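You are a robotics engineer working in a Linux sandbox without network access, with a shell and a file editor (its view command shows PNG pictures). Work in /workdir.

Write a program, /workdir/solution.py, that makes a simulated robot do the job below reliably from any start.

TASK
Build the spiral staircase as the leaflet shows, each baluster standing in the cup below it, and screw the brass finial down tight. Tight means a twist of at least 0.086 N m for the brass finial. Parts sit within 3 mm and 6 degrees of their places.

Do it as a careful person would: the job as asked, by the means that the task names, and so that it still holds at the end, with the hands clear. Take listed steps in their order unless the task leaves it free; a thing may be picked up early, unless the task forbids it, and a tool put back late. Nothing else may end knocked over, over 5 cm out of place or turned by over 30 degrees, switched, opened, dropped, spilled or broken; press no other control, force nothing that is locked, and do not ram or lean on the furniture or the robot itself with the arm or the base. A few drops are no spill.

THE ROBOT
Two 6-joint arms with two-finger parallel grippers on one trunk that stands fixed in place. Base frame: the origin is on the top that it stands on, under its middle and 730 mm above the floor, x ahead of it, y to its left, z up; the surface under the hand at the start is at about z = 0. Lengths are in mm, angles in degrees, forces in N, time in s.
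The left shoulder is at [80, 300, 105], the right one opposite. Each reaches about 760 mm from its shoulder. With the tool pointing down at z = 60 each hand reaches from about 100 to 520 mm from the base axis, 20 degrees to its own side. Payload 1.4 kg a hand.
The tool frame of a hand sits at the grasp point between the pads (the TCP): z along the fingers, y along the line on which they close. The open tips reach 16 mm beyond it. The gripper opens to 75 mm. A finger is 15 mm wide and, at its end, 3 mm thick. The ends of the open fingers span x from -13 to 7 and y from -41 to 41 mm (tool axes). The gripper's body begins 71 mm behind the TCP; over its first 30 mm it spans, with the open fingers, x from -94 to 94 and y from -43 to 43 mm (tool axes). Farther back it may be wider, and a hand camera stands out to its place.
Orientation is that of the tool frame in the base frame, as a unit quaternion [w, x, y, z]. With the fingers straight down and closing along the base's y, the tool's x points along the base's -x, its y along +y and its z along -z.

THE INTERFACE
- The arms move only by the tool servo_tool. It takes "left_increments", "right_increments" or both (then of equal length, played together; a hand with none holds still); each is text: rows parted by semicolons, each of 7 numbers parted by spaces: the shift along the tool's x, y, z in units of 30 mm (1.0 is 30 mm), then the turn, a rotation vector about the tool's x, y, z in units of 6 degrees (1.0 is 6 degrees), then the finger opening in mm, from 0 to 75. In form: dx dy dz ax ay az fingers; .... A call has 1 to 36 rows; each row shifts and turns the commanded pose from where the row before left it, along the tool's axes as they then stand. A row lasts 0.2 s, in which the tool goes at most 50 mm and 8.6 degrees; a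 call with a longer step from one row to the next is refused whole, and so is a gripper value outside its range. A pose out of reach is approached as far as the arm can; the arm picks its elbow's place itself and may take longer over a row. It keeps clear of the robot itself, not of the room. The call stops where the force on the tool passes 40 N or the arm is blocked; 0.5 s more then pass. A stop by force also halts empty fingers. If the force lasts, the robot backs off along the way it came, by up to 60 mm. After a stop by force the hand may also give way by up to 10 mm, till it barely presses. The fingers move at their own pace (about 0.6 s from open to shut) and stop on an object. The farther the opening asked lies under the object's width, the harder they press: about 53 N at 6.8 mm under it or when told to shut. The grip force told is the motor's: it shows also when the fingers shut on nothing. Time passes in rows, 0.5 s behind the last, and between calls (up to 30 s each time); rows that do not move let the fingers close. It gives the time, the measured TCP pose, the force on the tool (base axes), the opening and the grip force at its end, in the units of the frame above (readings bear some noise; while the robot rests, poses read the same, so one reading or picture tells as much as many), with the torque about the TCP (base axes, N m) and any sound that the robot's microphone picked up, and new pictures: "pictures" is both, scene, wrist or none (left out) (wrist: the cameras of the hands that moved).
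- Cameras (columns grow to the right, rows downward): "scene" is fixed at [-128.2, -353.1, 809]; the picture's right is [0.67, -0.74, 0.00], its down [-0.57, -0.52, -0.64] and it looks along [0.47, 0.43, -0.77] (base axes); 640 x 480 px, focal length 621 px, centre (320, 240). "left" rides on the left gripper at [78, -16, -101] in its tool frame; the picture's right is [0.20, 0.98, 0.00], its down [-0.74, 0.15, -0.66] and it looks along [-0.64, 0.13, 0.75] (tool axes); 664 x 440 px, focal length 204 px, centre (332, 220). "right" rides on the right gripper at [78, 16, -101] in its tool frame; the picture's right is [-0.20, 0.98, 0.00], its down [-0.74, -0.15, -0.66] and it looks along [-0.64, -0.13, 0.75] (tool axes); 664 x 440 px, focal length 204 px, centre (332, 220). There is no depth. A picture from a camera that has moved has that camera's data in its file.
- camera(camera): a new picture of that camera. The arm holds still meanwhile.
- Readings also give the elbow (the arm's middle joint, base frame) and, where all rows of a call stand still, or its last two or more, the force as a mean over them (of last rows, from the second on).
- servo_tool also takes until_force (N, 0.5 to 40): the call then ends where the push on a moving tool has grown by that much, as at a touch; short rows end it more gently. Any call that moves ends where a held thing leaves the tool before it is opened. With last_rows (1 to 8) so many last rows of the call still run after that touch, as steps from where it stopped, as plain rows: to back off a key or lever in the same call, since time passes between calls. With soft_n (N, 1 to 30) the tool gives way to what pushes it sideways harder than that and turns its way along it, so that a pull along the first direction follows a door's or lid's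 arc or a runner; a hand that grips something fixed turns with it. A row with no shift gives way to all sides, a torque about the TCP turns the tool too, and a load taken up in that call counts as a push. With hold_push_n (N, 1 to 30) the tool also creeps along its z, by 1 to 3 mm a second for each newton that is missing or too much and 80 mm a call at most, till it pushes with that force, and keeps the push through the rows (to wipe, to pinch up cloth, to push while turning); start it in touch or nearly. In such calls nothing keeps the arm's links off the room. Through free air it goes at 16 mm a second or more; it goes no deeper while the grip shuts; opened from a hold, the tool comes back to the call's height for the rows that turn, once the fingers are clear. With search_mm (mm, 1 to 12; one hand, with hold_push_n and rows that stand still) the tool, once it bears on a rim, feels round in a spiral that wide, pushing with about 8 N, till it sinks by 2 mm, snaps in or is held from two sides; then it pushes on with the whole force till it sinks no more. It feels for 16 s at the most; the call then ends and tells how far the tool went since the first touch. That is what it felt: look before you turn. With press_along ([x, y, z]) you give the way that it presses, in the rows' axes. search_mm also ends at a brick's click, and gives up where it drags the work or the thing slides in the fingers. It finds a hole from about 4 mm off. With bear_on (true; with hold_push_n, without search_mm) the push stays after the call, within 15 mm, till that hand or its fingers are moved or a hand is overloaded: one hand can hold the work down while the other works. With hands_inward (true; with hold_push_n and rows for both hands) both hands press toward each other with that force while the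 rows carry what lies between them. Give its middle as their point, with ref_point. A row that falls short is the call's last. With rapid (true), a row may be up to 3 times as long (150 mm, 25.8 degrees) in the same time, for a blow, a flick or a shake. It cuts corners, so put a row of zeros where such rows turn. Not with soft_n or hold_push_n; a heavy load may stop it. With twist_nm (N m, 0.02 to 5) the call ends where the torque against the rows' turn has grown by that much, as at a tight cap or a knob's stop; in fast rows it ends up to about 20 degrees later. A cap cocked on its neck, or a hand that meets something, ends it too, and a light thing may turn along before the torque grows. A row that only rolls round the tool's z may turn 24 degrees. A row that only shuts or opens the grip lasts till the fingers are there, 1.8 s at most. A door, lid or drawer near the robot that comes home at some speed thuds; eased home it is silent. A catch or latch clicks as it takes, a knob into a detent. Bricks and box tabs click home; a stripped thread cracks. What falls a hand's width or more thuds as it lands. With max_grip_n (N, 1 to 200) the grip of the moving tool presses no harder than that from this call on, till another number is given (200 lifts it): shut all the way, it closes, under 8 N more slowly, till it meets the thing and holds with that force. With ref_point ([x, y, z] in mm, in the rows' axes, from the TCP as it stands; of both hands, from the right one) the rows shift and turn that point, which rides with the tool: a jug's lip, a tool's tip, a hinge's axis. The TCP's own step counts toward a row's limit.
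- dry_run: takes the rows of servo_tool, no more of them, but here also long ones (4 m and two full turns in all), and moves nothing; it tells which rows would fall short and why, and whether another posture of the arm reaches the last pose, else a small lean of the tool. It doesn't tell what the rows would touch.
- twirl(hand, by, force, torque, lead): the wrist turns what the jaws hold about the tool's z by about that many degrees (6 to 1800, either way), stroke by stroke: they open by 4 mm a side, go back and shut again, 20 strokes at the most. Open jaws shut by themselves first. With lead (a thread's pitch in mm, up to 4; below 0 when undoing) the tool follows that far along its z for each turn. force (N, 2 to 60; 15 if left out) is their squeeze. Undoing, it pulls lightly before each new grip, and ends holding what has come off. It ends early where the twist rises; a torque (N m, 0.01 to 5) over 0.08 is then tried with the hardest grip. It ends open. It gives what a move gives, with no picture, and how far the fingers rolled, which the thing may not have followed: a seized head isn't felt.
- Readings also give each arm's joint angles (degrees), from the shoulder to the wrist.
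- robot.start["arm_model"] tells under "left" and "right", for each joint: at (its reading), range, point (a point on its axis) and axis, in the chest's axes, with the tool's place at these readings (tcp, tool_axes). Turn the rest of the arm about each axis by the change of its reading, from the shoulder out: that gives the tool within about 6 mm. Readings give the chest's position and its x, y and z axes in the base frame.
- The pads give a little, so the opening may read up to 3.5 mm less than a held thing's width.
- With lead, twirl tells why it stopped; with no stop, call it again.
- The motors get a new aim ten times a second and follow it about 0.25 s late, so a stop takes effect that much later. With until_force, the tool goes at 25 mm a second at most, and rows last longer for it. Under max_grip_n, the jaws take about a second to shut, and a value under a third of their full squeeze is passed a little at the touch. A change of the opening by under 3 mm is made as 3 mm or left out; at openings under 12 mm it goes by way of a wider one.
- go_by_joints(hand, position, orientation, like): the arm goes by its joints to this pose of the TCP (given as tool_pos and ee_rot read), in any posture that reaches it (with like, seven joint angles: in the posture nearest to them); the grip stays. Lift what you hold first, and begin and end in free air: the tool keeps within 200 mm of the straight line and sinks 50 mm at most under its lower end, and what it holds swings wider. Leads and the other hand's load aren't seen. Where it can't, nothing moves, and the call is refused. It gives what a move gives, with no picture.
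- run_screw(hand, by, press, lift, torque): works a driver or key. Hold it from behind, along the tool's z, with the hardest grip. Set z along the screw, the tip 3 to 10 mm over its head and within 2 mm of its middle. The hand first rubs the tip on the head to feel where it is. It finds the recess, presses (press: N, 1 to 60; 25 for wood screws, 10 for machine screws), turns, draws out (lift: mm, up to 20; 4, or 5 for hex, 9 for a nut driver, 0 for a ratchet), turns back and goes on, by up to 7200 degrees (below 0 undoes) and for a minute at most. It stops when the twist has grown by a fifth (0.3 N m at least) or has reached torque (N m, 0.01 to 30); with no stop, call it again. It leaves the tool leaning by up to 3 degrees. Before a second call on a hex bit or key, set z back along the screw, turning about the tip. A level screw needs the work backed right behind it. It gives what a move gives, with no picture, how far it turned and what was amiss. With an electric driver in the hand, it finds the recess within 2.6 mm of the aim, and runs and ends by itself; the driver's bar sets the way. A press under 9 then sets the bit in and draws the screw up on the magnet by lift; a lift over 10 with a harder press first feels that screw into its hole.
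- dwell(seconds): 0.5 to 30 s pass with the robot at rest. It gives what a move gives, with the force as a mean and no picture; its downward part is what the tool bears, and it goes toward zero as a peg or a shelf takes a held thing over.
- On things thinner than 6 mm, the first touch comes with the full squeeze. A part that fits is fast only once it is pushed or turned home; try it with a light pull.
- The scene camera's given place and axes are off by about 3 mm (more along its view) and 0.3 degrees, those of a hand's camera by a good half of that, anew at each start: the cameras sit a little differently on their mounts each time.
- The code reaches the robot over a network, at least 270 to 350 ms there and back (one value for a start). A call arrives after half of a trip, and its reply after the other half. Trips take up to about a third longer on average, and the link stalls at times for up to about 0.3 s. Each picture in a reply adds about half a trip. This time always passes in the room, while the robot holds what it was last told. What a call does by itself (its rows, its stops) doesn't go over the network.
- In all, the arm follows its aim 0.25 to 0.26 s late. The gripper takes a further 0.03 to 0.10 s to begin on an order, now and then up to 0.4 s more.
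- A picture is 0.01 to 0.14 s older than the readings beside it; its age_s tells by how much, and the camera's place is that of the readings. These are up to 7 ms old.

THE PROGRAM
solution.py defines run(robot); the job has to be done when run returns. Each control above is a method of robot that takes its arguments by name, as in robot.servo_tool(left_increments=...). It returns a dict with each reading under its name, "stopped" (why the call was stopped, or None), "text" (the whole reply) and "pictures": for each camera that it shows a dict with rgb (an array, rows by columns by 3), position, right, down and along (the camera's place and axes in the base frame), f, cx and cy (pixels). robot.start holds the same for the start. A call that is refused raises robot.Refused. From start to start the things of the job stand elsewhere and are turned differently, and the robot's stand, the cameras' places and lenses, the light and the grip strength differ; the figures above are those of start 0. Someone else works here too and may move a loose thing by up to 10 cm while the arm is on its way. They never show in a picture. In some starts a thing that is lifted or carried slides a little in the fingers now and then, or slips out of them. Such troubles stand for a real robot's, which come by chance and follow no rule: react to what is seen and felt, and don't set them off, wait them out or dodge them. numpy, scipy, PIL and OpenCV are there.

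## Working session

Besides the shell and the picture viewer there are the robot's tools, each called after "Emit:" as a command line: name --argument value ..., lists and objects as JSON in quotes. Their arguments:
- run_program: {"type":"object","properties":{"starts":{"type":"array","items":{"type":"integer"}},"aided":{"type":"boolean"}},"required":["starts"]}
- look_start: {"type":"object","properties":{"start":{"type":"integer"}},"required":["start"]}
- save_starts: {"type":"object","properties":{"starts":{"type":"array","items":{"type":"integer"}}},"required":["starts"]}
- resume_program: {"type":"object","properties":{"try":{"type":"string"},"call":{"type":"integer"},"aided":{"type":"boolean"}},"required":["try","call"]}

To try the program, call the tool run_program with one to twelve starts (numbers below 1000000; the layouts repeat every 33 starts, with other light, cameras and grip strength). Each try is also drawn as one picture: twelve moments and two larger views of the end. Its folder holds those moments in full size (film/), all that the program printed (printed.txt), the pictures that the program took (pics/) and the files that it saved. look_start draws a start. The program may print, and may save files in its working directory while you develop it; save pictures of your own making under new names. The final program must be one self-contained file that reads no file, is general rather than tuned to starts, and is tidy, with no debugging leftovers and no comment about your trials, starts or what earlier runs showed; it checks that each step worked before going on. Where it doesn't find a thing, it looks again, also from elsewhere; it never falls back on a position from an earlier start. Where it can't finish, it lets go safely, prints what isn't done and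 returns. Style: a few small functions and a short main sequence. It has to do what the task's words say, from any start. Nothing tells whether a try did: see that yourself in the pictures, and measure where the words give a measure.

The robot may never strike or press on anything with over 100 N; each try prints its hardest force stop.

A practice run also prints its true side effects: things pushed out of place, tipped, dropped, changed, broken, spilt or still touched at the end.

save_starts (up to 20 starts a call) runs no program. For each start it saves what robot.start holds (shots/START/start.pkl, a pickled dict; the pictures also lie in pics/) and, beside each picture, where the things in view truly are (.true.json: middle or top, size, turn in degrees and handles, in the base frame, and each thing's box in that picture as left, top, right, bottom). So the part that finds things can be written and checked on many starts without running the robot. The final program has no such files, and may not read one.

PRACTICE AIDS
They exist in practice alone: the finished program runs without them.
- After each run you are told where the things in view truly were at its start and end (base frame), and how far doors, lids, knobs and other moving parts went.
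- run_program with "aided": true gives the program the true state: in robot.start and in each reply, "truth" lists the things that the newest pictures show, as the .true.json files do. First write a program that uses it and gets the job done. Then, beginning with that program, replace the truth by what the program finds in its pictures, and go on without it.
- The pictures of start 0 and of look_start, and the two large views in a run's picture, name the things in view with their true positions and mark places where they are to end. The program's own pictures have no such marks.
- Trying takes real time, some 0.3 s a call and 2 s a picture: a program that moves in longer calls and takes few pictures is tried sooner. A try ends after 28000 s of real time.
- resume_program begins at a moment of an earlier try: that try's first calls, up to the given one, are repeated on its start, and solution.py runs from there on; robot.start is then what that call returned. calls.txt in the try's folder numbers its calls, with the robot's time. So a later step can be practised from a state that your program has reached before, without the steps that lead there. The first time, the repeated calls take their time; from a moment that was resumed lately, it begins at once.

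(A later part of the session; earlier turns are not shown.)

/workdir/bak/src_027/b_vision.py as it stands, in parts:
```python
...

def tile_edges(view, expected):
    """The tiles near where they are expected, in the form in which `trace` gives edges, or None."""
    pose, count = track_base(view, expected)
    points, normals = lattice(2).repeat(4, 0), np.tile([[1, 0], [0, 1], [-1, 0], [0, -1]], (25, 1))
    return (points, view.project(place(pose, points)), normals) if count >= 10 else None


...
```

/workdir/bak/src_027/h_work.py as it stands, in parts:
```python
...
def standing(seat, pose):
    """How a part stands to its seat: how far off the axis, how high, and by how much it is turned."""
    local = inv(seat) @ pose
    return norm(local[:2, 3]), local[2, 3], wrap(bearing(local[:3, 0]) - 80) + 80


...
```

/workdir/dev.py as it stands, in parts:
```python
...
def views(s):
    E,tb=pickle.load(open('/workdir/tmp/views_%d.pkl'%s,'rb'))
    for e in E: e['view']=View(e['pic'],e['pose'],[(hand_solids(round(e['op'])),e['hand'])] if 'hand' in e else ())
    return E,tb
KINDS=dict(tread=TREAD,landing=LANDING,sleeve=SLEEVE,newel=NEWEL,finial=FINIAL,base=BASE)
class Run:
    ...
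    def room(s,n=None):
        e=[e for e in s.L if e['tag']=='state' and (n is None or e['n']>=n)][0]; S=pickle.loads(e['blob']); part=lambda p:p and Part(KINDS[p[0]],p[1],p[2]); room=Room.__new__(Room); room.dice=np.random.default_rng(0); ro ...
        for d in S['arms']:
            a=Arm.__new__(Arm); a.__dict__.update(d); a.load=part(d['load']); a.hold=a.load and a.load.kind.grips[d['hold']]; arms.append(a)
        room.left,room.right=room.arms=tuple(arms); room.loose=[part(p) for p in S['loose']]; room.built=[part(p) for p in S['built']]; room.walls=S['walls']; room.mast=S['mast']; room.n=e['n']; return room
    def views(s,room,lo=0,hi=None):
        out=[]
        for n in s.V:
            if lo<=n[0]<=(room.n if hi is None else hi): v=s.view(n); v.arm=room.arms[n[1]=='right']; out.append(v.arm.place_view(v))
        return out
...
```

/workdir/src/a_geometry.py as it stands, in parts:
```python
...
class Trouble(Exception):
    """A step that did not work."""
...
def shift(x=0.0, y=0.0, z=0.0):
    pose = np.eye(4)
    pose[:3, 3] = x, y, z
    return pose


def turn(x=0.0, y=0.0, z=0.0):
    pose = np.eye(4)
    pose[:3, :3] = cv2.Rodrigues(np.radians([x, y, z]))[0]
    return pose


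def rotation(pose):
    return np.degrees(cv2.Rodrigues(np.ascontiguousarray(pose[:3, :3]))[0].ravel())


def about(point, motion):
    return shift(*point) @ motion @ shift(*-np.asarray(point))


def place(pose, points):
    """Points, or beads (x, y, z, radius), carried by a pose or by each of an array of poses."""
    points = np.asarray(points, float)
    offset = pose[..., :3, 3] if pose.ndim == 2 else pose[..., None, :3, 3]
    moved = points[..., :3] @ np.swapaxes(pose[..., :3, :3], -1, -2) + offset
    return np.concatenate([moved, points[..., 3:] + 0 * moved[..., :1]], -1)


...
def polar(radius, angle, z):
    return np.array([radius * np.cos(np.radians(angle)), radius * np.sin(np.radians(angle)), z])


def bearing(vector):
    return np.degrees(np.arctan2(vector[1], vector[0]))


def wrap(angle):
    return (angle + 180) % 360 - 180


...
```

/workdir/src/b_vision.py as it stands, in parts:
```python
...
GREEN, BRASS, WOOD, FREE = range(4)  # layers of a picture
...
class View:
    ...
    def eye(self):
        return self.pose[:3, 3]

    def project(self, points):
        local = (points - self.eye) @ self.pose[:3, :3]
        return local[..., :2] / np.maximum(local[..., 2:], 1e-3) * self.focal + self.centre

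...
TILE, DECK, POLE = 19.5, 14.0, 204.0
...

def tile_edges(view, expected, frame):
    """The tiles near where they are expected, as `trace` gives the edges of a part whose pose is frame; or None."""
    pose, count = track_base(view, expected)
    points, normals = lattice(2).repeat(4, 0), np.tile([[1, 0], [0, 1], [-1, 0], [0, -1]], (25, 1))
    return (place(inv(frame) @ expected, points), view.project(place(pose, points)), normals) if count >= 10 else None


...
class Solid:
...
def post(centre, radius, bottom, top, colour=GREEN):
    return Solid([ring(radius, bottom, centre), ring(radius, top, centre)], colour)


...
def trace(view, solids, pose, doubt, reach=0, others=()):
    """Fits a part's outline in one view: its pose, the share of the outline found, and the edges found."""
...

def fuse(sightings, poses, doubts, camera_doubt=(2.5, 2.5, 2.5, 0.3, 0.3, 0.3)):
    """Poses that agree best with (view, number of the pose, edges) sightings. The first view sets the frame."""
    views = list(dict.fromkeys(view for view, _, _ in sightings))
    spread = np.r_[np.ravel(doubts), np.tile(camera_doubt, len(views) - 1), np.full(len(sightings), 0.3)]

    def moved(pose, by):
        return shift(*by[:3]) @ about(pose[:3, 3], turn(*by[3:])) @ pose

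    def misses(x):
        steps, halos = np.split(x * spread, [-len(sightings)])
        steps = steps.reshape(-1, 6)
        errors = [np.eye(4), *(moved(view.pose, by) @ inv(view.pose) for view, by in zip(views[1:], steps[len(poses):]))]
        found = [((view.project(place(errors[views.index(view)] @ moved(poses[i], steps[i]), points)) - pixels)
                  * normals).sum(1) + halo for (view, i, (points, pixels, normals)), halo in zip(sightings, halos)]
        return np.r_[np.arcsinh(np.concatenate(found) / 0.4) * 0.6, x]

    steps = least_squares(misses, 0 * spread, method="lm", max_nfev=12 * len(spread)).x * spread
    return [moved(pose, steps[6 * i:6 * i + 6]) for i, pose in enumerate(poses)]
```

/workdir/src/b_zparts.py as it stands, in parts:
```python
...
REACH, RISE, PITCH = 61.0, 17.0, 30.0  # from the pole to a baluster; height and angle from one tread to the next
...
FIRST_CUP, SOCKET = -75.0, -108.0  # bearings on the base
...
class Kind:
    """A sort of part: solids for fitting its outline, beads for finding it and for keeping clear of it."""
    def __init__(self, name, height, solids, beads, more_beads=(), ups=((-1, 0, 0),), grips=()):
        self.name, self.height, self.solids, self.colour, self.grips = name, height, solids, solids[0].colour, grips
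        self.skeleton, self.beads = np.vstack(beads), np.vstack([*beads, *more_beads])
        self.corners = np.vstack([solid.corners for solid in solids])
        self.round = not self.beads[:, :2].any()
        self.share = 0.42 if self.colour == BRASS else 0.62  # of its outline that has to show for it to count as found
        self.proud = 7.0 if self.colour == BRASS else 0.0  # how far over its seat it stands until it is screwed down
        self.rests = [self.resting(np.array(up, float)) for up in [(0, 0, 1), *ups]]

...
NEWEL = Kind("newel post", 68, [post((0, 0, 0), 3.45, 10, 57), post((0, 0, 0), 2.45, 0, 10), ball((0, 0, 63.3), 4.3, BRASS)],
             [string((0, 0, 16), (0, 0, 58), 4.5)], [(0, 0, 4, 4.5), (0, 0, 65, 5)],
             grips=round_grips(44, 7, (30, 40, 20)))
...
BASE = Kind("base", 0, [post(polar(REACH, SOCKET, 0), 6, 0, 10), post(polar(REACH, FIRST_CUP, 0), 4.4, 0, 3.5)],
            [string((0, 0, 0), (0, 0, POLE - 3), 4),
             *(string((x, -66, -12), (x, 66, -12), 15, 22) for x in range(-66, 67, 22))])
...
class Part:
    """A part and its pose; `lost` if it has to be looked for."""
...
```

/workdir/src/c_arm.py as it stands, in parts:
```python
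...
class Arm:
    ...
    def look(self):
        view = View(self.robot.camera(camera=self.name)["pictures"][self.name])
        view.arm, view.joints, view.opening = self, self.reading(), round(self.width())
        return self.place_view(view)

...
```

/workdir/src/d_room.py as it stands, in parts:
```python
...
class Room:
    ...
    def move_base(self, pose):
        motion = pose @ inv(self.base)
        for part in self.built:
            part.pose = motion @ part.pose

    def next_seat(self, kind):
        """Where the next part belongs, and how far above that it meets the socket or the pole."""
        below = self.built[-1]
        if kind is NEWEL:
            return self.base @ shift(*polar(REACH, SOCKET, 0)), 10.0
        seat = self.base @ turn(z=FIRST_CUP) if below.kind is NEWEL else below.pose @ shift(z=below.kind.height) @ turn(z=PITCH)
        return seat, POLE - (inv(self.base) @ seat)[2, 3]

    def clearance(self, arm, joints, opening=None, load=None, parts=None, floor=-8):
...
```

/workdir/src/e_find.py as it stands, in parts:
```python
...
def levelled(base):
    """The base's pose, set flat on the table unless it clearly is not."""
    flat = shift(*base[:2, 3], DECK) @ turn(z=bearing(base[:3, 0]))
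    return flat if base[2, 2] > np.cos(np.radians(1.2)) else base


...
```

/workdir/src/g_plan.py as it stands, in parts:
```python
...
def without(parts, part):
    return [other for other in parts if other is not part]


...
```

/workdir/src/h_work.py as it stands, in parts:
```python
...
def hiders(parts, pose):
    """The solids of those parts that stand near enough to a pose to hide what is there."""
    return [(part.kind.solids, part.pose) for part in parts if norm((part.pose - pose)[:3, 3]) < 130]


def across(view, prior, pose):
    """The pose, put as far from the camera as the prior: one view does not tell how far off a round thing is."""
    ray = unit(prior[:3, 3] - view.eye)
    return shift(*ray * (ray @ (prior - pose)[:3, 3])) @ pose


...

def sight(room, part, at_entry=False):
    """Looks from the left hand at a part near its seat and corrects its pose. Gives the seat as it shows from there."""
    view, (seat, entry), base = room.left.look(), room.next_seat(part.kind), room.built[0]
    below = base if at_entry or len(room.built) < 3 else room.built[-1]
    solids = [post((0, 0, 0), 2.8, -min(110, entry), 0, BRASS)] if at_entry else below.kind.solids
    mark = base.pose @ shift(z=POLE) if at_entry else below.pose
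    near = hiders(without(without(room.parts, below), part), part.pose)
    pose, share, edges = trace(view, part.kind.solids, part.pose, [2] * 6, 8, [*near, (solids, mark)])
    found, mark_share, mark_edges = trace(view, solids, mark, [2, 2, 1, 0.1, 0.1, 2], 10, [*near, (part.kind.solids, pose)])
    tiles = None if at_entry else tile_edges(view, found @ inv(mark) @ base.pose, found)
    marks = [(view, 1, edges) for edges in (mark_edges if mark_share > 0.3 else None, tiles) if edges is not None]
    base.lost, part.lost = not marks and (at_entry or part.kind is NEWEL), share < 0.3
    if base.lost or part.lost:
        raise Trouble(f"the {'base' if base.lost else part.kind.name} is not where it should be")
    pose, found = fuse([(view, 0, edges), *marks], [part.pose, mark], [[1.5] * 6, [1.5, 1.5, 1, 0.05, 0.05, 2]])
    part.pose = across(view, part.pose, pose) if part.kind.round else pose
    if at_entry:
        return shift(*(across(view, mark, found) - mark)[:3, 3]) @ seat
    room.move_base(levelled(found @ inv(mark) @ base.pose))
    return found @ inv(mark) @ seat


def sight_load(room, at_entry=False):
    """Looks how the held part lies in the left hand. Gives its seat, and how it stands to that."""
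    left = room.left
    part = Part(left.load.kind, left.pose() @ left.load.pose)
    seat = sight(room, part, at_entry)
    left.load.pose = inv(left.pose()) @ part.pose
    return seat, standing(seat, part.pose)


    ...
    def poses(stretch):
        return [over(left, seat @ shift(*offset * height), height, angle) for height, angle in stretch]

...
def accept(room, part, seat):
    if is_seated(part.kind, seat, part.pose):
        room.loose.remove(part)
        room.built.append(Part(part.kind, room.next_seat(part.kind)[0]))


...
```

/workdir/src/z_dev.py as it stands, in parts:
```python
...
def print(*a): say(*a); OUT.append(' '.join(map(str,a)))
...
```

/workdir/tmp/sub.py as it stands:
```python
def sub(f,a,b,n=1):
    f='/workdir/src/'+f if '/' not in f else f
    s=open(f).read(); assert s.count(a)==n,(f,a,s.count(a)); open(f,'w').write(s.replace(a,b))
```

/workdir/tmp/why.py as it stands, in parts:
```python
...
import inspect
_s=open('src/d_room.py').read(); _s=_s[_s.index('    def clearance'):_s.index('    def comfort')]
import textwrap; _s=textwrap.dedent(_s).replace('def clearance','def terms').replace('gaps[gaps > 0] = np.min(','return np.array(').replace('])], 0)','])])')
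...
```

```bash
cd /workdir; cat tmp/lg.sh; for s in 26; do grep -E 'STEP|accept|Trouble|take |took|lags|restage' runs/028_start$s/log.txt | cut -c1-170 | grep -v STEP | head -70; done
```

```text
#!/bin/sh
# lg.sh RUN 'from-regex' [lines]
grep -v refit runs/$1/log.txt | sed -n "/$2/,\$p" | sed 's/ T\[[^]]*109\].*$//; s/  */ /g; s/\[ /[/g; s/cpu.*//' | cut -c1-${4:-170} | head -${3:-40}
  91   223 take  left newel@[200.  73.   1.] ~0/40 45
 104   278    took hand[-2.3  1.5 -3.8][-0.1  0.6  0.4] w4.3 Ln0.88
 128   346    accept True [ 0.2  1.3 -1. ] [ 1.2 -0.4 70.4] newel [317.3 174.6  47. ] y-97 T[309 174  48] y-96 t1 Ln0.86 Lb0.94
 128   346 take  left tread@[ 400. -161.    8.] -102/35 45
 144   399    took hand[ 0.  -2.3  7.5][-0.9  0.1  0.1] w2.9 Lt0.88
 169   460    lags -3 -2 0 1 -1 -1 0 0 0 -0 0 1 1 1 -0 way [[193.0, -25.0], [7.0, 0.0]]
 175   472    accept True [-0.3 -0.5  0. ] [-1.7  0.4 -0. ] tread [293.  138.5  50.1] y118 T[284 136  50] y118 t2 Lt0.87 Lb0.00
 175   472 take  left tread@[400. 332.   2.] 78/60 45
 188   510    took hand[0.7 1.  1.3][-1.1  0.4 -1.8] w3.2 Lt0.84
 213   570    lags 4 3 -1 2 3 3 1 2 0 1 1 1 0 1 1 way [[176.0, 65.0], [7.0, 65.0]]
 219   583    accept False [ 0.3 -0.4  0.5] [-1.3  2.5 68. ] tread [291.9  91.3  66.7] y-144 T[283  90  67] y-144 t3 Lt0.88 Lt0.91
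 219   583 take  left tread@[314. 115.  32.] 78/5 7.0
 233   621    took hand[1.1 0.4 0.5][ 0.5 -0.4 -0.2] w2.9 Lt0.87
 241   640    lags -1 -1 -1 -1 -1 -1 -1 way [[6.0, 68.0], [7.0, 0.0]]
 247   652    accept True [-0.5  0.4 -0.2] [-1.2  1.5  0.3] tread [283.4 126.4  66.5] y148 T[274 123  67] y149 t2 Lt0.90 Lt0.70
 247   652 take  left tread@[406.  -1.   5.] 78/40 45
 261   694    took hand[ 1.   0.2 -0.7][-0.6 -0.3 -0.6] w2.9 Lt0.87
 281   744    lags 1 1 0 2 0 3 1 0 1 2 2 way [[159.0, 25.0], [7.0, 0.0]]
 291   765    accept True [-1.1  1.2  0.5] [ 0.2  2.2 -0.1] tread [280.4 108.7  84.4] y178 T[273 107  84] y179 t2 Lt0.69 Lt0.72
 291   765 take  left tread@[222.  -0.   4.] 78/40 45
 302   798    took hand[ 0.6 -0.3  1.1][-0.4  0.1 -0.6] w2.9 Lt0.90
 326   856    lags 0 -0 0 0 0 1 0 1 0 1 1 2 way [[142.0, 5.0], [7.0, 0.0]]
 351   923    accept False [-0.2  2.4  2.6] [ 0.6  2.1 -1.5] tread [288.7  93.4 101.3] y-151 T[281  92 101] y-151 t2 Lt0.96 Lt0.68
 351   923 take  left tread@[313. 114.  66.] 78/35 7.0
 363   952    took hand[0.9 1.9 0.7][ 0.7  0.5 -0.2] w2.9 Lt0.90
 365   959    lags -3 way [[2.0, -2.0], [7.0, 0.0]]
 371   972    accept False [-0.4  1.9  2.6] [ 1.5  1.8 -1.2] tread [288.2  94.  100.9] y-150 T[281  92 101] y-150 t2 Lt0.92 Lt0.62
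 371   972 take  left tread@[312. 114.  65.] 78/35 7.0
 383  1000    took hand[1.1 1.9 1.2][-3.   1.1  0.3] w2.9 Lt0.90
 385  1008    lags -3 way [[1.0, -2.0], [7.0, 0.0]]
 391  1021    accept True [-0.5  1.8  2.5] [ 1.4  2.  -1.4] tread [287.8  93.5 101. ] y-151 T[281  92 101] y-151 t2 Lt0.89 Lt0.58
 391  1021 take  left tread@[307. -85.   4.] 78/35 45
 404  1056    took hand[1.  0.9 2.3][-0.2  0.1 -0.1] w2.9 Lt0.82
 428  1119    lags -2 -1 -2 -0 -2 -0 -0 -0 -0 way [[125.0, 5.0], [7.0, 0.0]]
 451  1181    accept False [-0.2  1.6  3.6] [-1.4 -0.9  1. ] tread [305.5  84.8 120.4] y-117 T[297  84 120] y-117 t2 Lt0.90 Lt0.84
 451  1181 take  left tread@[312. 114.  84.] 78/35 7.0
 464  1213    took hand[ 0.5 -0.8 -1. ][ 0.1  0.1 -0.8] w2.9 Lt0.82
 466  1220    lags -1 way [[7.0, 0.0], [7.0, 0.0]]
 493  1290    accept False [-0.   1.8  3.3] [-1.2 -0.9  1.2] tread [305.7  85.2 119.9] y-117 T[298  84 120] y-116 t2 Lt0.94 Lt0.75
 493  1290 take  left tread@[313. 114.  83.] 78/20 7.0
 506  1322    took hand[ 0.8 -0.9  0.5][-1.2 -0.5 -1.1] w2.9 Lt0.82
 508  1330    lags 1 way [[9.0, 1.0], [7.0, 0.0]]
 518  1351    accept True [-1.   0.8 -0.8] [0.8 2.  0.3] tread [302.1  85.4 117.9] y-122 T[294  83 118] y-121 t2 Lt0.86 Lt0.76
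 518  1351 take  left tread@[ 184. -155.    6.] 78/35 45
 529  1383    took hand[ 1.2  1.5 -0.8][ 1.8 -0.2 -0. ] w2.9 Lt0.94
 557  1458    lags 6 -0 3 1 -1 0 -0 -1 0 way [[108.0, -15.0], [7.0, 0.0]]
 586  1532    accept False [-0.2  1.6  3.2] [-1.4 -1.1  1. ] tread [321.3  86.1 137.2] y-87 T[313  84 137] y-87 t2 Lt0.88 Lt0.81
 586  1532 take  left tread@[313. 115. 100.] 78/50 7.0
 599  1563    took hand[ 0.6  0.9 -1.2][ 1.2  0.1 -1.1] w2.9 Lt0.87
 601  1570    lags 0 way [[7.0, -1.0], [7.0, 0.0]]
 622  1629    accept False [-0.4  0.2  3.9] [ 0.3  2.1 -1.9] tread [320.  84. 135.] y-90 T[311  82 135] y-90 t2 Lt0.86 Lt0.75
 622  1629 take  left tread@[314. 115. 100.] 78/40 7.0
 634  1657    took hand[1.  1.2 2.8][-1.2 -0.7 -3.3] w2.9 Lt0.89
 636  1664    lags -4 way [[4.0, -5.0], [7.0, 0.0]]
 662  1734    accept False [-0.2  1.   3.8] [ 0.2  1.8 -2. ] tread [318.9  83.9 135.4] y-90 T[311  82 135] y-90 t2 Lt0.83 Lt0.72
 662  1734 take  left tread@[313. 115. 100.] 78/40 7.0
 675  1766    took hand[0.9 2.  1.2][-0.5 -0.1 -2.1] w2.9 Lt0.89
 677  1774    lags -4 way [[3.0, -4.0], [7.0, 0.0]]
 708  1856    accept False [-0.3  1.4  3. ] [ 1.   1.8 -1.1] tread [318.   83.3 135.4] y-90 T[310  82 135] y-90 t2 Lt0.88 Lt0.64
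 708  1856 take  left tread@[312. 114. 100.] 78/40 7.0
 720  1883    took hand[1.  0.5 1.8][-1.5 -0.8 -3.6] w2.9 Lt0.91
 722  1891    lags -4 way [[2.0, -4.0], [7.0, 0.0]]
 748  1961    accept False [-0.6  1.   3.3] [-0.1  2.1 -1.2] tread [318.9  83.6 134.9] y-90 T[311  82 135] y-90 t2 Lt0.90 Lt0.56
 748  1961 take  left tread@[313. 114. 100.] 78/40 7.0
 762  1996    took hand[ 1.1  1.6 -0.5][ 0.3 -0.3 -0.9] w2.9 Lt0.90
 764  2003    lags -4 way [[5.0, -2.0], [7.0, 0.0]]
 793  2081    accept False [-0.   1.3  3.4] [-1.4 -1.1  2.4] tread [322.5  86.6 136.6] y-86 T[314  84 137] y-86 t2 Lt0.83 Lt0.69
 793  2081 take  left tread@[313. 115. 100.] 78/50 7.0
 806  2113    took hand[ 0.5 -0.7 -1.3][-0.6  0.2 -0.5] w2.9 Lt0.81
 808  2120    lags 0 way [[7.0, 1.0], [7.0, 0.0]]
```

```bash
cd /workdir; export OMP_NUM_THREADS=1; cat > tmp/t7.py <<'E'
exec(open('/workdir/dev.py').read())
r=Run('028_start26')
for n in [(175,'left'),(451,'left'),(708,'left')]:
    T=r.V[n]['truth']
    b=[t for t in T if 'base' in t['name']][0]
    print(n,{k:b[k] for k in b if k!='box'})
    for t in T:
        if t is not b and norm(np.array(t['centre'][:2])-b['centre'][:2])<80: print('   ',{k:t[k] for k in t if k not in('box','handles')})
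E
python tmp/t7.py | cut -c1-220; cat src/f_survey.py
```

```text
(175, 'left') {'name': 'tiled stair base', 'centre': [304.0, 113.0, 109.0], 'size': [156.0, 156.0, 218.0], 'yaw': -167.0, 'tilt': 0, 'foot_top_z': [0.0, 218.0]}
    {'name': 'stair tread', 'centre': [284.0, 136.0, 50.0], 'size': [77.0, 65.0, 73.0], 'yaw': 118.0, 'tilt': 2, 'foot_top_z': [13.0, 88.0]}
    {'name': 'newel post', 'centre': [309.0, 174.0, 48.0], 'size': [9.0, 9.0, 68.0], 'yaw': -96.0, 'tilt': 0, 'foot_top_z': [14.0, 82.0]}
(451, 'left') {'name': 'tiled stair base', 'centre': [304.0, 113.0, 109.0], 'size': [156.0, 156.0, 218.0], 'yaw': -167.0, 'tilt': 0, 'foot_top_z': [0.0, 218.0]}
    {'name': 'stair tread', 'centre': [281.0, 92.0, 101.0], 'size': [77.0, 65.0, 73.0], 'yaw': -150.0, 'tilt': 2, 'foot_top_z': [62.0, 139.0]}
    {'name': 'stair tread', 'centre': [297.0, 84.0, 120.0], 'size': [77.0, 65.0, 73.0], 'yaw': -117.0, 'tilt': 2, 'foot_top_z': [81.0, 158.0]}
    {'name': 'stair tread', 'centre': [274.0, 106.0, 84.0], 'size': [77.0, 65.0, 73.0], 'yaw': -180.0, 'tilt': 2, 'foot_top_z': [46.0, 122.0]}
    {'name': 'stair tread', 'centre': [284.0, 135.0, 51.0], 'size': [77.0, 65.0, 73.0], 'yaw': 119.0, 'tilt': 1, 'foot_top_z': [13.0, 88.0]}
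    {'name': 'stair tread', 'centre': [275.0, 122.0, 67.0], 'size': [77.0, 65.0, 73.0], 'yaw': 149.0, 'tilt': 2, 'foot_top_z': [29.0, 105.0]}
    {'name': 'newel post', 'centre': [309.0, 173.0, 48.0], 'size': [9.0, 9.0, 68.0], 'yaw': -96.0, 'tilt': 0, 'foot_top_z': [14.0, 82.0]}
(708, 'left') {'name': 'tiled stair base', 'centre': [304.0, 113.0, 109.0], 'size': [156.0, 156.0, 218.0], 'yaw': -167.0, 'tilt': 0, 'foot_top_z': [0.0, 218.0]}
    {'name': 'stair tread', 'centre': [281.0, 92.0, 101.0], 'size': [77.0, 65.0, 73.0], 'yaw': -150.0, 'tilt': 2, 'foot_top_z': [63.0, 139.0]}
    {'name': 'stair tread', 'centre': [310.0, 82.0, 135.0], 'size': [77.0, 65.0, 73.0], 'yaw': -90.0, 'tilt': 2, 'foot_top_z': [97.0, 173.0]}
    {'name': 'stair tread', 'centre': [294.0, 83.0, 118.0], 'size': [77.0, 65.0, 73.0], 'yaw': -120.0, 'tilt': 2, 'foot_top_z': [80.0, 156.0]}
    {'name': 'stair tread', 'centre': [274.0, 106.0, 84.0], 'size': [77.0, 65.0, 73.0], 'yaw': 180.0, 'tilt': 2, 'foot_top_z': [46.0, 122.0]}
    {'name': 'stair tread', 'centre': [284.0, 135.0, 50.0], 'size': [77.0, 65.0, 73.0], 'yaw': 119.0, 'tilt': 1, 'foot_top_z': [13.0, 88.0]}
    {'name': 'stair tread', 'centre': [275.0, 122.0, 67.0], 'size': [77.0, 65.0, 73.0], 'yaw': 149.0, 'tilt': 2, 'foot_top_z': [29.0, 105.0]}
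    {'name': 'newel post', 'centre': [310.0, 173.0, 48.0], 'size': [9.0, 9.0, 68.0], 'yaw': -96.0, 'tilt': 0, 'foot_top_z': [14.0, 82.0]}
# ---------------------------------------------------------------- looking round

HIGH = 75.0  # the hand keeps above this while it is not known where everything lies


def viewpoints(room, arm, target, near, far, floor):
    """Joint positions from which an arm's camera sees a point past its own fingers."""
    poses = []
    for heading, lean, across, below, distance in room.dice.uniform([-70, 0, -25, 8, near], [70, 75, 25, 22, far], (900, 5)):
        hand = tool((0, 0, 0), bearing(target - arm.root) + heading, lean)
        seen = arm.mount[:3, 3] + (turn(x=across) @ turn(y=-below))[:3, 2] * distance
        poses.append(shift(*target - place(hand, seen)) @ hand)
    joints = arm.solve(poses)
    return joints[(room.clearance(arm, joints, load=arm.load, floor=floor) > 28) & (slack(joints) > 4)]


def tour(room, arm, target, count):
    """Views of the place that target() tells, from postures as unlike each other as can be."""
    visited = [arm.aim]
    for _ in range(count):
        choices = viewpoints(room, arm, target(), 170, 400 if arm is room.left else 480, HIGH)
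        if len(choices):
            visited.append(choices[np.argmax(norm(choices[:, None] - np.array(visited), axis=2).min(1))])
            with suppress(Trouble):
                room.travel(arm, visited[-1], HIGH)
                yield arm.look()


def sweep(room, arm, azimuths, views):
    """Looks over the table from close to an arm's foot, minding the wall as it comes into view."""
    for azimuth in azimuths:
        room.walls = find_walls(views)
        goal = arm.solve(tool(arm.root + polar(160, azimuth, 195), azimuth, 12))
        with suppress(Trouble):
            if room.clearance(arm, goal)[0] > 20:
                room.travel(arm, goal, 150)
                views.append(arm.look())
    room.park(arm)


def study(room, arm, views, count):
    """Calibrates an arm on the base's tiles. The base may be moved meanwhile."""
    sightings, bases, cost = [], [room.base], 0.0
    earlier = [view for view in views if view.arm is arm and arm is room.left]
    for view in chain(earlier, tour(room, arm, lambda: room.base[:3, 3], 2 * count)):
        views += [view] * (view not in views)
        seen = see_base(arm.place_view(view), room.built)
        if seen is not None:
            sighting, before = (view.joints, inv(view.pose) @ seen), cost
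            moved = calibrate(arm, [*sightings, (*sighting, len(bases))], [*bases, seen])
            stayed = calibrate(arm, [*sightings, (*sighting, len(bases) - 1)], bases)
            bases, cost = moved if moved[1] + 15 < stayed[1] else stayed
            sightings.append((*sighting, len(bases) - 1))
            room.move_base(levelled(calibrate(arm, sightings, bases)[0][-1]))
        if len(sightings) >= count:
            break
    room.park(arm)
    if len(sightings) < 2 and arm is room.left:
        raise Trouble("the left camera does not make out the base")


def rise(arm):
    """Lifts a hand straight up, then draws it in over everything."""
    arm.anchor()
    position = arm.pose()[:3, 3]
    outward = bearing(position - arm.root)
    arm.follow(arm.line(tool([*position[:2], 140], bearing(-arm.pose()[:3, 0]), 5)))
    arm.grip(20)
    arm.follow(arm.line(tool([*position[:2], 270], outward, 38), 25))
    arm.follow(arm.line(tool(arm.root + polar(180, outward, 270), outward, 38), 25))


def survey(room):
    """Finds the base, what stands round it and the loose parts, and calibrates both arms."""
    views = [room.scene(), room.left.look(), room.right.look()]
    for arm in room.arms:
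        rise(arm)
    sweep(room, room.left, (0, 35, 70, -35, -70), views)
    sweep(room, room.right, (60, 25, -10), views)
    base = next((seen for view in views for seen in [see_base(view, [])] if seen is not None), None)
    if base is None:
        raise Trouble("the base is nowhere to be seen")
    room.built.append(Part(BASE, shift(*base[:2, 3], DECK) @ turn(z=bearing(base[:3, 0]))))
    views = views[1:]
    for arm, count in ((room.left, 10), (room.right, 5)):
        room.walls = find_walls([view.arm.place_view(view) for view in views], room.base)
        study(room, arm, views, count)
    room.walls = find_walls([view.arm.place_view(view) for view in views], room.base)
    for corner in ((250, -250), (-220, -50), (0, 220), (-150, -300), (0, 0)):
        find_parts(room, views, room.base[:2, 3], 450)
        if not any(room.missing(kind) for kind in ORDER):
            break
        views += look_round(room, room.base[:3, 3] + [*corner, 0], 3)


def look_round(room, target, count):
    """Views of a place by either hand: the left one, if that gets near enough."""
    views = []
    for arm in room.arms:
        if len(views) < count and (arm is room.right or norm(target - arm.root) < 600):
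            if not arm.load:
                arm.grip(20)
            views += tour(room, arm, lambda: target, count)
            room.park(arm)
    return views


def find_on_pole(room, views, kind):
    """Adds a part to the room if the views show it anywhere on the pole, or in its socket."""
    seat, entry = room.next_seat(kind)
    pose, _ = max((match(views, kind, place(seat, (0, 0, height)), kind.rests[:1]) for height in np.arange(0, entry, 5)),
                  key=lambda guess: guess[1])
    pose, share = verify(views, kind, pose, [(part.kind.solids, part.pose) for part in room.built[-4:]])
    if share > kind.share:
        room.loose.append(Part(kind, pose))


def search(room, kind, last):
    """Looks for a missing part: on the pole, round where it last was, then all over the table."""
    for extent, corner in ((180, None), (450, (-200, 0)), (450, (0, -250)), (450, (0, 220)), (450, (220, -250))):
        target = np.array([*last[:2], 0]) if corner is None else room.base[:3, 3] + [*corner, 0]
        room.shunned = place(room.base, string((0, 0, 20), (0, 0, POLE + 20), 66, 30))
        views = look_round(room, target, 5)
        if views and kind is ORDER[len(room.built) - 1]:
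            find_on_pole(room, views, kind)
        for fallen in (False, True) if views else ():
            find_parts(room, views, target, extent, fallen)
        if not room.missing(kind):
            return
    raise Trouble(f"a {kind.name} is nowhere to be seen")


def relocate(room):
    """Finds the base anew."""
    for attempt in range(3):
        room.shunned = place(room.base, string((0, 0, 20), (0, 0, POLE), 90, 30))
        for view in [*look_round(room, room.base[:3, 3], 2), room.scene()]:
            seen = see_base(view, room.built)
            if seen is not None and (view.hand or attempt):
                return room.move_base(levelled(seen))
    raise Trouble("the base is nowhere to be seen")
```

```bash
cd /workdir; export OMP_NUM_THREADS=1; cp -r src bak/src_028; cat tmp/sub.py; cat > tmp/e1.py <<'E'
exec(open('/workdir/tmp/sub.py').read())
sub('src/b_vision.py','''def fuse(sightings, poses, doubts, camera_doubt=(2.5, 2.5, 2.5, 0.3, 0.3, 0.3)):
    """Poses that agree best with (view, number of the pose, edges) sightings. The first view sets the frame."""
''','''def fuse(sightings, poses, doubts, camera_doubt=(2.5, 2.5, 2.5, 0.3, 0.3, 0.3), stacked=1):
    """Poses that agree best with (view, number of the pose, edges) sightings. The first view sets the frame.

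    Of the first `stacked` poses, each rides on the one before it."""
''')
sub('src/b_vision.py','''    def misses(x):
        steps, halos = np.split(x * spread, [-len(sightings)])
        steps = steps.reshape(-1, 6)
        errors = [np.eye(4), *(moved(view.pose, by) @ inv(view.pose) for view, by in zip(views[1:], steps[len(poses):]))]
        found = [((view.project(place(errors[views.index(view)] @ moved(poses[i], steps[i]), points)) - pixels)
                  * normals).sum(1) + halo for (view, i, (points, pixels, normals)), halo in zip(sightings, halos)]
        return np.r_[np.arcsinh(np.concatenate(found) / 0.4) * 0.6, x]

    steps = least_squares(misses, 0 * spread, method="lm", max_nfev=12 * len(spread)).x * spread
    return [moved(pose, steps[6 * i:6 * i + 6]) for i, pose in enumerate(poses)]
''','''    def placed(steps):
        result = [moved(pose, by) for pose, by in zip(poses, steps.reshape(-1, 6))]
        for i in range(1, stacked):
            result[i] = result[i - 1] @ inv(poses[i - 1]) @ result[i]
        return result

    def misses(x):
        steps, turns, halos = np.split(x * spread, [6 * len(poses), -len(sightings)])
        errors = [np.eye(4), *(moved(view.pose, by) @ inv(view.pose) for view, by in zip(views[1:], turns.reshape(-1, 6)))]
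        now = placed(steps)
        found = [((view.project(place(errors[views.index(view)] @ now[i], points)) - pixels) * normals).sum(1) + halo
                 for (view, i, (points, pixels, normals)), halo in zip(sightings, halos)]
        return np.r_[np.arcsinh(np.concatenate(found) / 0.4) * 0.6, x]

    return placed((least_squares(misses, 0 * spread, method="lm", max_nfev=12 * len(spread)).x * spread)[:6 * len(poses)])
''')
sub('src/b_vision.py','''def tile_edges(view, expected, frame):
    """The tiles near where they are expected, as `trace` gives the edges of a part whose pose is frame; or None."""''','''def tile_edges(view, expected):
    """The tiles near where they are expected, in the form in which `trace` gives edges; or None."""''')
sub('src/b_vision.py','''    return (place(inv(frame) @ expected, points), view''','''    return (points, view''')
sub('src/b_zparts.py','''        self.rests = [''','''        self.sag = np.eye(4) if self.round else about((0, 0, 8.5), turn(-0.3, 1.9))  # by the play of its bore
        self.rests = [''')
sub('src/d_room.py','''        below = self.built[-1]
        if kind is NEWEL:
            return self.base @ shift(*polar(REACH, SOCKET, 0)), 10.0
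        seat = self.base @ turn(z=FIRST_CUP) if below.kind is NEWEL else below.pose @ shift(z=below.kind.height) @ turn(z=PITCH)
        return seat, POLE - (inv(self.base) @ seat)[2, 3]
''','''        if kind is NEWEL:
            return self.base @ shift(*polar(REACH, SOCKET, 0)), 10.0
        height = sum(part.kind.height for part in self.built[2:])
        return self.base @ shift(z=height) @ turn(z=FIRST_CUP + PITCH * len(self.built[2:])), POLE - height
''')
s=open('src/h_work.py').read()
a=s.index('def sight(room'); b=s.index('def sight_load')
s=s[:a]+'''def outlines(room, part, below):
    """Traces a part and what it is to go on in a new view from the left hand: the view, and pose and edges of each."""
    view, near = room.left.look(), hiders(without(without(room.parts, below), part), part.pose)
    pose, share, edges = trace(view, part.kind.solids, part.pose, [2] * 6, 8, [*near, (below.kind.solids, below.pose)])
    mark, mark_share, mark_edges = trace(view, below.kind.solids, below.pose, [2, 2, 1, 0.1, 0.1, 2], 10,
                                         [*near, (part.kind.solids, pose)])
    part.lost = share < 0.3
    if part.lost:
        raise Trouble(f"the {part.kind.name} is not where it should be")
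    return view, (pose, edges), (mark, mark_edges) if mark_share > 0.3 else (below.pose, None)


def sight_entry(room, part):
    """Looks at a part near the pole's tip and corrects its pose. Gives its seat as it shows from there."""
    (seat, entry), tip = room.next_seat(part.kind), room.base @ shift(z=POLE)
    rod = Kind("pole", 0, [post((0, 0, 0), 2.8, -min(110, entry), 0, BRASS)], [(0, 0, 0, 3)])
    view, (_, edges), (_, rod_edges) = outlines(room, part, Part(rod, tip))
    room.built[0].lost = rod_edges is None
    if rod_edges is None:
        raise Trouble("the pole is not where it should be")
    found, pose = fuse([(view, 0, rod_edges), (view, 1, edges)], [tip, part.pose], [[1.5, 1.5, 1, 0.05, 0.05, 2], [1.5] * 6])
    part.pose = across(view, part.pose, pose) if part.kind.round else pose
    return shift(*(across(view, tip, found) - tip)[:3, 3]) @ seat


def sight(room, part):
    """Looks at a part near its seat and corrects its pose and the base's. Gives the seat as it shows from there."""
    (seat, entry), below = room.next_seat(part.kind), room.built[-1 if len(room.built) > 2 else 0]
    view, (pose, edges), (mark, mark_edges) = outlines(room, part, below)
    tiles = tile_edges(view, mark @ inv(below.pose) @ room.base)
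    room.built[0].lost = tiles is None and mark_edges is None and part.kind is NEWEL
    if room.built[0].lost:
        raise Trouble("the base is not where it should be")
    off, height, angle = standing(mark @ inv(below.pose) @ seat, pose)
    on_pole = part.kind is not NEWEL and off < 6 and height < entry
    prior = seat @ shift(z=height) @ turn(z=angle) if on_pole else part.pose
    doubts = [[2, 2, 1, 0.3, 0.3, 2], [0.1, 0.1, 0.1, 0.2, 0.2, 0.1 if below.kind is BASE else 2],
              [0.3, 0.3, 3, 2, 2, 3] if on_pole else [1.5] * 6]
    sightings = [(view, index, found) for index, found in enumerate((tiles, mark_edges, edges)) if found is not None]
    base, mark, pose = fuse(sightings, [room.base, below.pose, prior], doubts, stacked=2 + on_pole)
    part.pose = across(view, part.pose, pose) if part.kind is NEWEL else pose
    seat = mark @ inv(below.pose) @ seat
    room.move_base(levelled(base))
    return seat


'''+s[b:]
s=s.replace("seat = sight(room, part, at_entry)","seat = sight_entry(room, part) if at_entry else sight(room, part)")
s=s.replace("Part(part.kind, room.next_seat(part.kind)[0]))","Part(part.kind, room.next_seat(part.kind)[0] @ part.kind.sag))")
open('src/h_work.py','w').write(s)
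E
python tmp/e1.py; grep -n "def levelled" -A8 src/*.py
cat > tmp/t7.py <<'E'
exec(open('/workdir/dev.py').read())
import re
for name in sys.argv[1:]:
    r=Run(name); K=None
    for line in open(r.dir+'/log.txt'):
        w=line.split()
        if len(w)>3 and w[2]=='STEP': K=int(w[3]); n0=int(w[0])
        if len(w)>3 and w[2]=='accept' and K>=2:
            n=(int(w[0]),'left'); T=[e for e in r.T if e['n']==n]; room=r.room(n0); kind=KINDS[T[0]['kind']]
            below=room.built[-1 if K>2 else 0]; room.move_base(T[1]['prior']@inv(below.pose)@room.base)
            old=room.built; room.built=old[:2]
            for p in old[2:]: room.built.append(Part(p.kind,room.next_seat(p.kind)[0]@p.kind.sag))
            room.loose=[p for p in room.loose if norm((p.pose-room.base)[:2,3])>20]
            v=r.view(n); room.left.look=lambda:v; part=Part(kind,T[0]['prior'])
            try: seat=sight(room,part)
            except Trouble as e: print(n,e); continue
            tr=r.V[n]['truth']; b=[t for t in tr if 'base' in t['name']]; tt=sorted([t for t in tr if ('tread' in t['name'] or 'landing' in t['name']) and b and norm(np.array(t['centre'][:2])-b[0]['centre'][:2])<45],key=lambda t:t['centre'][2])
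            d=inv(seat)@part.pose; tl=tile_edges(v,room.base) is not None
            if tt: print(name[-2:],n[0],K-2,'z %4.1f ang %5.1f tilt'%standing(seat,part.pose)[1:],rotation(inv(turn(z=bearing(d[:3,0])))@d)[:2].round(1),'| true dz %d ang %d'%(tt[-1]['centre'][2]-50-17*(K-2),wrap(tt[-1]['yaw']-(tt[-2]['yaw']+30 if len(tt)>1 and K>2 else b[0]['yaw']-75))),w[3][0],'tiles'*tl)
E
python tmp/t7.py 028_start26 028_start0 028_start3 028_start7 028_start14 | cut -c1-120
```

```text
def sub(f,a,b,n=1):
    f='/workdir/src/'+f if '/' not in f else f
    s=open(f).read(); assert s.count(a)==n,(f,a,s.count(a)); open(f,'w').write(s.replace(a,b))
src/e_find.py:54:def levelled(base):
src/e_find.py-55-    """The base's pose, set flat on the table unless it clearly is not."""
src/e_find.py-56-    flat = shift(*base[:2, 3], DECK) @ turn(z=bearing(base[:3, 0]))
src/e_find.py-57-    return flat if base[2, 2] > np.cos(np.radians(1.2)) else base
src/e_find.py-58-
src/e_find.py-59-
src/e_find.py-60-def spots(views, middle, extent, kind, height):
src/e_find.py-61-    """The places at some height over the table where a part's colour shows most."""
src/e_find.py-62-    steps = np.arange(-extent, extent, 3.0)
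26 175 0 z  0.4 ang   0.1 tilt [-1.7  0.2] | true dz 0 ang 0 T tiles
26 219 1 z -0.3 ang  67.9 tilt [1.1 2.2] | true dz 0 ang 68 F tiles
26 247 1 z  0.1 ang   0.1 tilt [-1.   2.3] | true dz 0 ang 1 T tiles
26 291 2 z  1.5 ang  -0.4 tilt [-1.5  3. ] | true dz 0 ang 0 T tiles
26 351 3 z  1.0 ang  -0.4 tilt [0.6 1.9] | true dz 0 ang 0 F 
26 371 3 z  0.8 ang  -0.3 tilt [1.1 1.8] | true dz 0 ang 0 F 
26 391 3 z  0.6 ang  -0.3 tilt [1.5 1.9] | true dz 0 ang -1 T 
26 451 4 z  1.4 ang   2.4 tilt [-1.5 -0.9] | true dz 2 ang 3 F 
26 493 4 z  1.1 ang   2.8 tilt [-1.2 -1. ] | true dz 2 ang 4 F 
26 518 4 z  0.7 ang  -0.7 tilt [0.5 2. ] | true dz 0 ang 0 T tiles
26 586 5 z  1.1 ang   2.4 tilt [-1.4 -1.1] | true dz 2 ang 3 F 
26 622 5 z  0.7 ang  -0.6 tilt [0.8 2. ] | true dz 0 ang 0 F 
26 662 5 z  1.0 ang  -1.0 tilt [-0.1  1.9] | true dz 0 ang 0 F 
26 708 5 z  0.8 ang  -0.7 tilt [0.7 1.9] | true dz 0 ang 0 F 
26 748 5 z  0.5 ang  -0.8 tilt [0.4 1.8] | true dz 0 ang 0 F 
26 793 5 z  0.9 ang   4.0 tilt [-1.6 -1.2] | true dz 2 ang 3 F 
26 827 5 z  0.8 ang  -0.6 tilt [0.7 1.9] | true dz 0 ang 0 F 
t0 172 0 z  0.0 ang  -0.8 tilt [-0.8  0.1] | true dz 1 ang -1 T tiles
t0 218 1 z -0.4 ang   0.2 tilt [0.2 2.2] | true dz 0 ang 1 T tiles
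t0 264 2 z -1.0 ang  -0.4 tilt [-2.   1.9] | true dz 0 ang 0 T 
t0 332 3 z  0.6 ang   2.6 tilt [-1.8 -1.3] | true dz 2 ang 3 F 
t0 370 3 z -0.5 ang  -2.5 tilt [-2.8  1.3] | true dz 0 ang 0 F 
t0 409 3 z -0.8 ang   0.8 tilt [1.4 1.3] | true dz 0 ang -1 T 
t0 448 4 z  0.9 ang 104.3 tilt [0.  2.1] | true dz 0 ang 104 F tiles
t0 494 4 z  1.6 ang  -0.1 tilt [0.7 2.8] | true dz 0 ang -1 F 
t0 544 4 z  0.6 ang   0.4 tilt [-0.   2.1] | true dz 0 ang 0 F 
t0 587 4 z  2.1 ang  -0.6 tilt [0.7 3.3] | true dz 0 ang 0 F 
t0 631 4 z  0.5 ang   0.0 tilt [0.  1.9] | true dz 0 ang 0 F 
t0 668 4 z  0.3 ang  -6.3 tilt [0.5 1.8] | true dz 0 ang -7 F 
t3 169 0 z  0.4 ang   0.4 tilt [-1.5  0.3] | true dz 0 ang 1 T tiles
t3 219 1 z -0.4 ang  -0.1 tilt [0.2 2.2] | true dz 0 ang 0 T tiles
t3 266 2 z -0.6 ang   0.4 tilt [0.4 1.9] | true dz 0 ang 0 T 
t3 314 3 z  0.5 ang  -1.0 tilt [-0.2  2.2] | true dz 0 ang -1 F 
t3 339 3 z  0.4 ang  -0.3 tilt [-0.6  1.7] | true dz 0 ang 0 T tiles
t7 230 0 z  0.1 ang  -0.7 tilt [-0.7  0.1] | true dz 1 ang 0 T tiles
t7 281 1 z -0.6 ang   2.3 tilt [-0.4  2.3] | true dz 0 ang 1 F 
t7 323 1 z -2.1 ang   3.6 tilt [0.6 2.1] | true dz 0 ang 1 F tiles
t7 343 1 z -0.3 ang   0.2 tilt [-0.8  2.2] | true dz 0 ang 0 T tiles
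t7 408 2 z -0.4 ang  -0.9 tilt [1.  1.9] | true dz 0 ang 0 T 
t7 496 3 z  0.5 ang  -1.4 tilt [0.9 1.9] | true dz 0 ang 0 F 
t7 535 3 z  0.2 ang   0.3 tilt [-0.2  1.8] | true dz 0 ang 0 T tiles
14 236 0 z -0.2 ang   1.4 tilt [-1.3  0.8] | true dz 0 ang 1 T tiles
14 283 1 z -1.1 ang   2.0 tilt [-0.1  2.2] | true dz 0 ang 1 F tiles
14 304 1 z -0.0 ang  -0.4 tilt [-0.9  2.1] | true dz 0 ang 0 T tiles
14 368 2 z -2.2 ang  -0.6 tilt [-0.1  1.6] | true dz 0 ang 0 T 
14 459 3 z -0.2 ang  -0.3 tilt [0.3 2.4] | true dz 0 ang 0 T tiles
14 555 4 z -0.1 ang  -0.8 tilt [0.8 1.9] | true dz 0 ang 0 F 
14 596 4 z  0.6 ang   4.8 tilt [-1.3 -1.4] | true dz 2 ang 5 F 
14 641 4 z  1.3 ang  -0.2 tilt [ 1.4 -1.3] | true dz 0 ang 15 F 
```

```bash
cd /workdir; tmp/lg.sh 028_start14 '^ 555' 62 150
```

```text
 555 1516 accept False [-0.3 0.4 2.9] [0.4 1.8 -2.2] tread [419.3 104.1 118.1] y-45 T[415 104 118] y-45 t2 Lt0.85 Lt0.70
 555 1516 STEP 6 tread 
 555 1516 take left tread@[393. 122. 83.] 78/50 7.0
 568 1553 took hand[-0.2 -1.3 -2.8][-0.3 0.2 -1.1] w2.8 Lt0.86
 568 1553 STEP 6 tread 
 568 1553 lower [393.3 121.1 82. ] [[9. -2.6]
 [7. 0. ]
 [7. 0. ]]
 570 1560 lags 3 way [[9.0, -3.0], [7.0, 0.0]]
 570 1560 set_home 0.0
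 571 1560 sight [-0.1 -2. 13. ] a0.4 hand[-0.3 -1.5 -2.8][-0.6 0.4 -0.8] w2.8 lag[-0. -1.3 3.4] Lt0.79 Lt0.78 base [394.9 121.8]
 573 1567 sight [-0.5 -2. 5. ] a1.3 hand[-0.2 -2.7 -2.6][-1.8 0.2 -0.3] w2.8 lag[-0.8 0.8 7.2] Lt0.79 Lt0.64 base [395.3 122.3]
 575 1572 sight [-0.8 -3.4 7.8] a0.8 hand[-0.2 -3.7 -2.6][-2.4 0.5 0.8] w2.8 lag[-0.9 -0.8 1.5] Lt0.85 Lt0.80 base [396.4 122.3]
 577 1579 sight [-0.1 -0.5 3.1] a-1.0 hand[-0.4 -4.8 -2.3][-3.3 1. 1.8] w2.8 lag[-1.7 0.6 7.7] Lt0.84 Lt0.84 base [394.2 121.9]
 579 1584 sight [-0. -1.3 12.6] a-2.4 hand[-0.2 -4.5 -2.5][-2.6 0. -0. ] w2.8 lag[-1.3 0.1 5.7] Lt0.78 Lt0.73 base [394.4 122.3]
 581 1589 sight [-0.5 -2.6 13.1] a3.2 hand[-0.4 -4.2 -2.4][-2.3 0.3 -0.3] w2.8 lag[-1. -0.3 6.4] Lt0.86 Lt0.78 base [396.3 123.2]
 583 1593 sight [-0.7 -3.4 9.3] a1.6 hand[-0.4 -5.5 -2.3][-3.9 0.8 1.4] w2.8 lag[-1.8 -0.6 2.8] Lt0.80 Lt0.76 base [396.5 123.5]
 586 1604 sight [-0.1 0.6 2.8] a-3.7 hand[-1.1 -6.3 -2.1][-3. 0.7 0.8] w2.8 lag[-1.5 -0.9 8.3] Lt0.83 Lt0.77 base [394.4 121.7]
 588 1610 sight [0.2 0.3 14.5] a-3.7 hand[-1. -6. -1.9][-3.6 1.1 0.4] w2.8 lag[-0.9 0.2 8. ] Lt0.90 Lt0.72 base [394. 121.5]
 590 1614 sight [0.3 -0.6 9.9] a0.6 hand[-1. -5.5 -1.9][-3.4 0.9 -0.4] w2.8 lag[-0.5 -0. 3.7] Lt0.82 Lt0.76 base [394.4 122.4]
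 592 1621 sight [-0.4 1.1 3.5] a1.8 hand[-1. -6.4 -1.9][-3.4 1. 0.3] w2.8 lag[-0.7 -0.6 9.8] Lt0.86 Lt0.45 base [393.7 119.7]
 596 1632 accept False [0.2 -0.6 4.4] [-0.9 -1.6 2.8] tread [420. 106.6 121.3] y-39 T[417 109 120] y-39 t2 Lt0.84 Lt0.87
 596 1632 STEP 6 tread 
 596 1632 take left tread@[394. 119. 84.] 78/60 7.0
 608 1665 took hand[0.1 -0.2 1.2][-1.7 0.4 -0.5] w3.0 Lt0.79
 608 1665 STEP 6 tread 
 608 1665 lower [393.8 119.7 82. ] [[8.1 2.9]
 [7. 0. ]
 [7. 0. ]]
 610 1672 lags -3 way [[8.0, 3.0], [7.0, 0.0]]
 610 1672 set_home 0.0
 611 1672 sight [-0.3 0.2 7.2] a-0.5 hand[0.2 1.5 0.9][-1.2 0.1 -1.6] w3.0 lag[-0.5 -0.3 -1.6] Lt0.80 Lt0.65 base [393.2 120.4]
 613 1679 sight [-0. -0.2 2.4] a-1.2 hand[0.1 1.5 1.1][-0.8 0.2 -1.8] w3.0 lag[-0.3 0.7 4.6] Lt0.86 Lt0.68 base [393.8 121.3]
 615 1684 sight [0.2 -0.8 10. ] a-2.1 hand[0.3 1.8 1.1][-0.7 -0.2 -3.7] w3.0 lag[-0.8 -0.4 4.1] Lt0.75 Lt0.60 base [394.2 121.5]
 617 1689 sight [-0.2 0.7 7.7] a4.4 hand[0.4 2.4 0.7][2. -0.1 -1.8] w2.9 lag[-1. -0.6 1.3] Lt0.82 Lt0.68 base [393.7 120.5]
 619 1693 sight [0.9 -2.3 4.4] a2.3 hand[0.4 0.3 0.8][1.3 -0.4 -1.2] w2.9 lag[0.6 0.9 -1.1] Lt0.72 Lt0.78 base [394.1 122.4]
 622 1704 sight [0.8 -0.8 0. ] a1.6 hand[-0.5 -2.6 1.2][0.9 -0.2 0.7] w3.4 lag[1. 1.6 7. ] Lt0.81 Lt0.34 base [393.1 121.7]
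 624 1710 sight [0.2 0.5 0.1] a4.0 hand[0.4 -3.4 0.1][1.6 -1.1 2.7] w3.5 lag[2.3 3.2 -4. ] Lt0.76 Lt0.39 base [393.7 121.3]
 626 1714 sight [4.7 -0.4 1. ] a-2.5 hand[-0. -1.4 -0.2][2.9 -0.3 3. ] w3.4 lag[2.4 4.7 -4.7] Lt0.57 Lt0.45 base [393.9 129.8]
 628 1718 sight [4.3 -5.6 1.1] a-2.5 hand[0.5 -1.3 0.1][2.2 -0.9 2.2] w3.1 lag[0. -0.3 -5.2] Lt0.71 Lt0.52 base [396.3 134.1]
 631 1729 sight [3.7 -8.8 2.4] a-0.7 hand[-0.3 -2.8 1.2][1.6 -0. 2.3] w3.4 lag[-1.6 -3.3 7.3] Lt0.76 Lt0.49 base [399.6 135.7]
 633 1735 sight [3.3 -8.3 2.1] a-1.4 hand[-0.3 -4.1 0.8][1.8 -0.2 3.1] w3.8 lag[-3.3 -4.2 -2.5] Lt0.79 Lt0.47 base [400.2 135.4]
 635 1739 sight [3.4 -9.6 2. ] a0.4 hand[0.4 -4.8 0.3][1.8 -0.5 5.2] w3.8 lag[-5. -4.1 -3. ] Lt0.81 Lt0.49 base [400.7 135.6]
 637 1746 sight [2.7 -7.3 1.5] a0.6 hand[-0.2 -6.4 0.4][2.2 -0.2 6.8] w4.3 lag[-4.7 -4.7 8.6] Lt0.78 Lt0.52 base [399.6 134.1]
 641 1757 accept False [-3.5 -2.1 2.4] [-1.3 0.3 3.5] tread [414.9 106.6 118.7] y-61 T[414 109 118] y-47 t2 Lt0.51 Lt0.50
 641 1757 STEP 6 tread 
 641 1757 take left tread@[394. 129. 83.] 78/60 7.0
 655 1792 took hand[0.2 -3.5 1.7][-0.9 -0.2 -1. ] w3.1 Lt0.78
 655 1792 STEP 6 tread 
 655 1792 thread 5.0
 660 1808 Trouble: the base is not where it should be.
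 660 1808 steady left
 661 1810 steady right
 662 1812 STEP 6 tread 
 662 1812 relocate 
 689 1885 thread 0.0
 693 1898 sight [3. 4.9 152.3] a3.9 hand[3.9 1.4 6.2][-2.4 -3.2 3. ] w2.9 lag[-0.5 0.6 -0.3] Lt0.50 Lr0.01 Lt0.60 Lr0.55 base [380.1 135.4]
 695 1903 sight [-0.4 0.6 140.4] a2.0 hand[4.5 2.7 6. ][-2.4 -3.4 5. ] w2.9 lag[-0.6 0.3 -0.1] Lt0.53 Lr0.83 base [380.1 135.4]
 697 1911 sight [-0.7 2.2 124.6] a1.7 hand[4.9 4. 5.8][-3.5 -3. 6.2] w2.9 lag[0.5 1.4 -1. ] Lt0.54 Lr0.96 base [380.1 135.4]
 697 1911 lower [380.1 135.4 82. ] ..
 707 1931 lags 2 -3 -2 -4 -3 1 1 1 1 way [[125.0, 0.0], [7.0, 0.0]]
 707 1931 set_home 0.0
```

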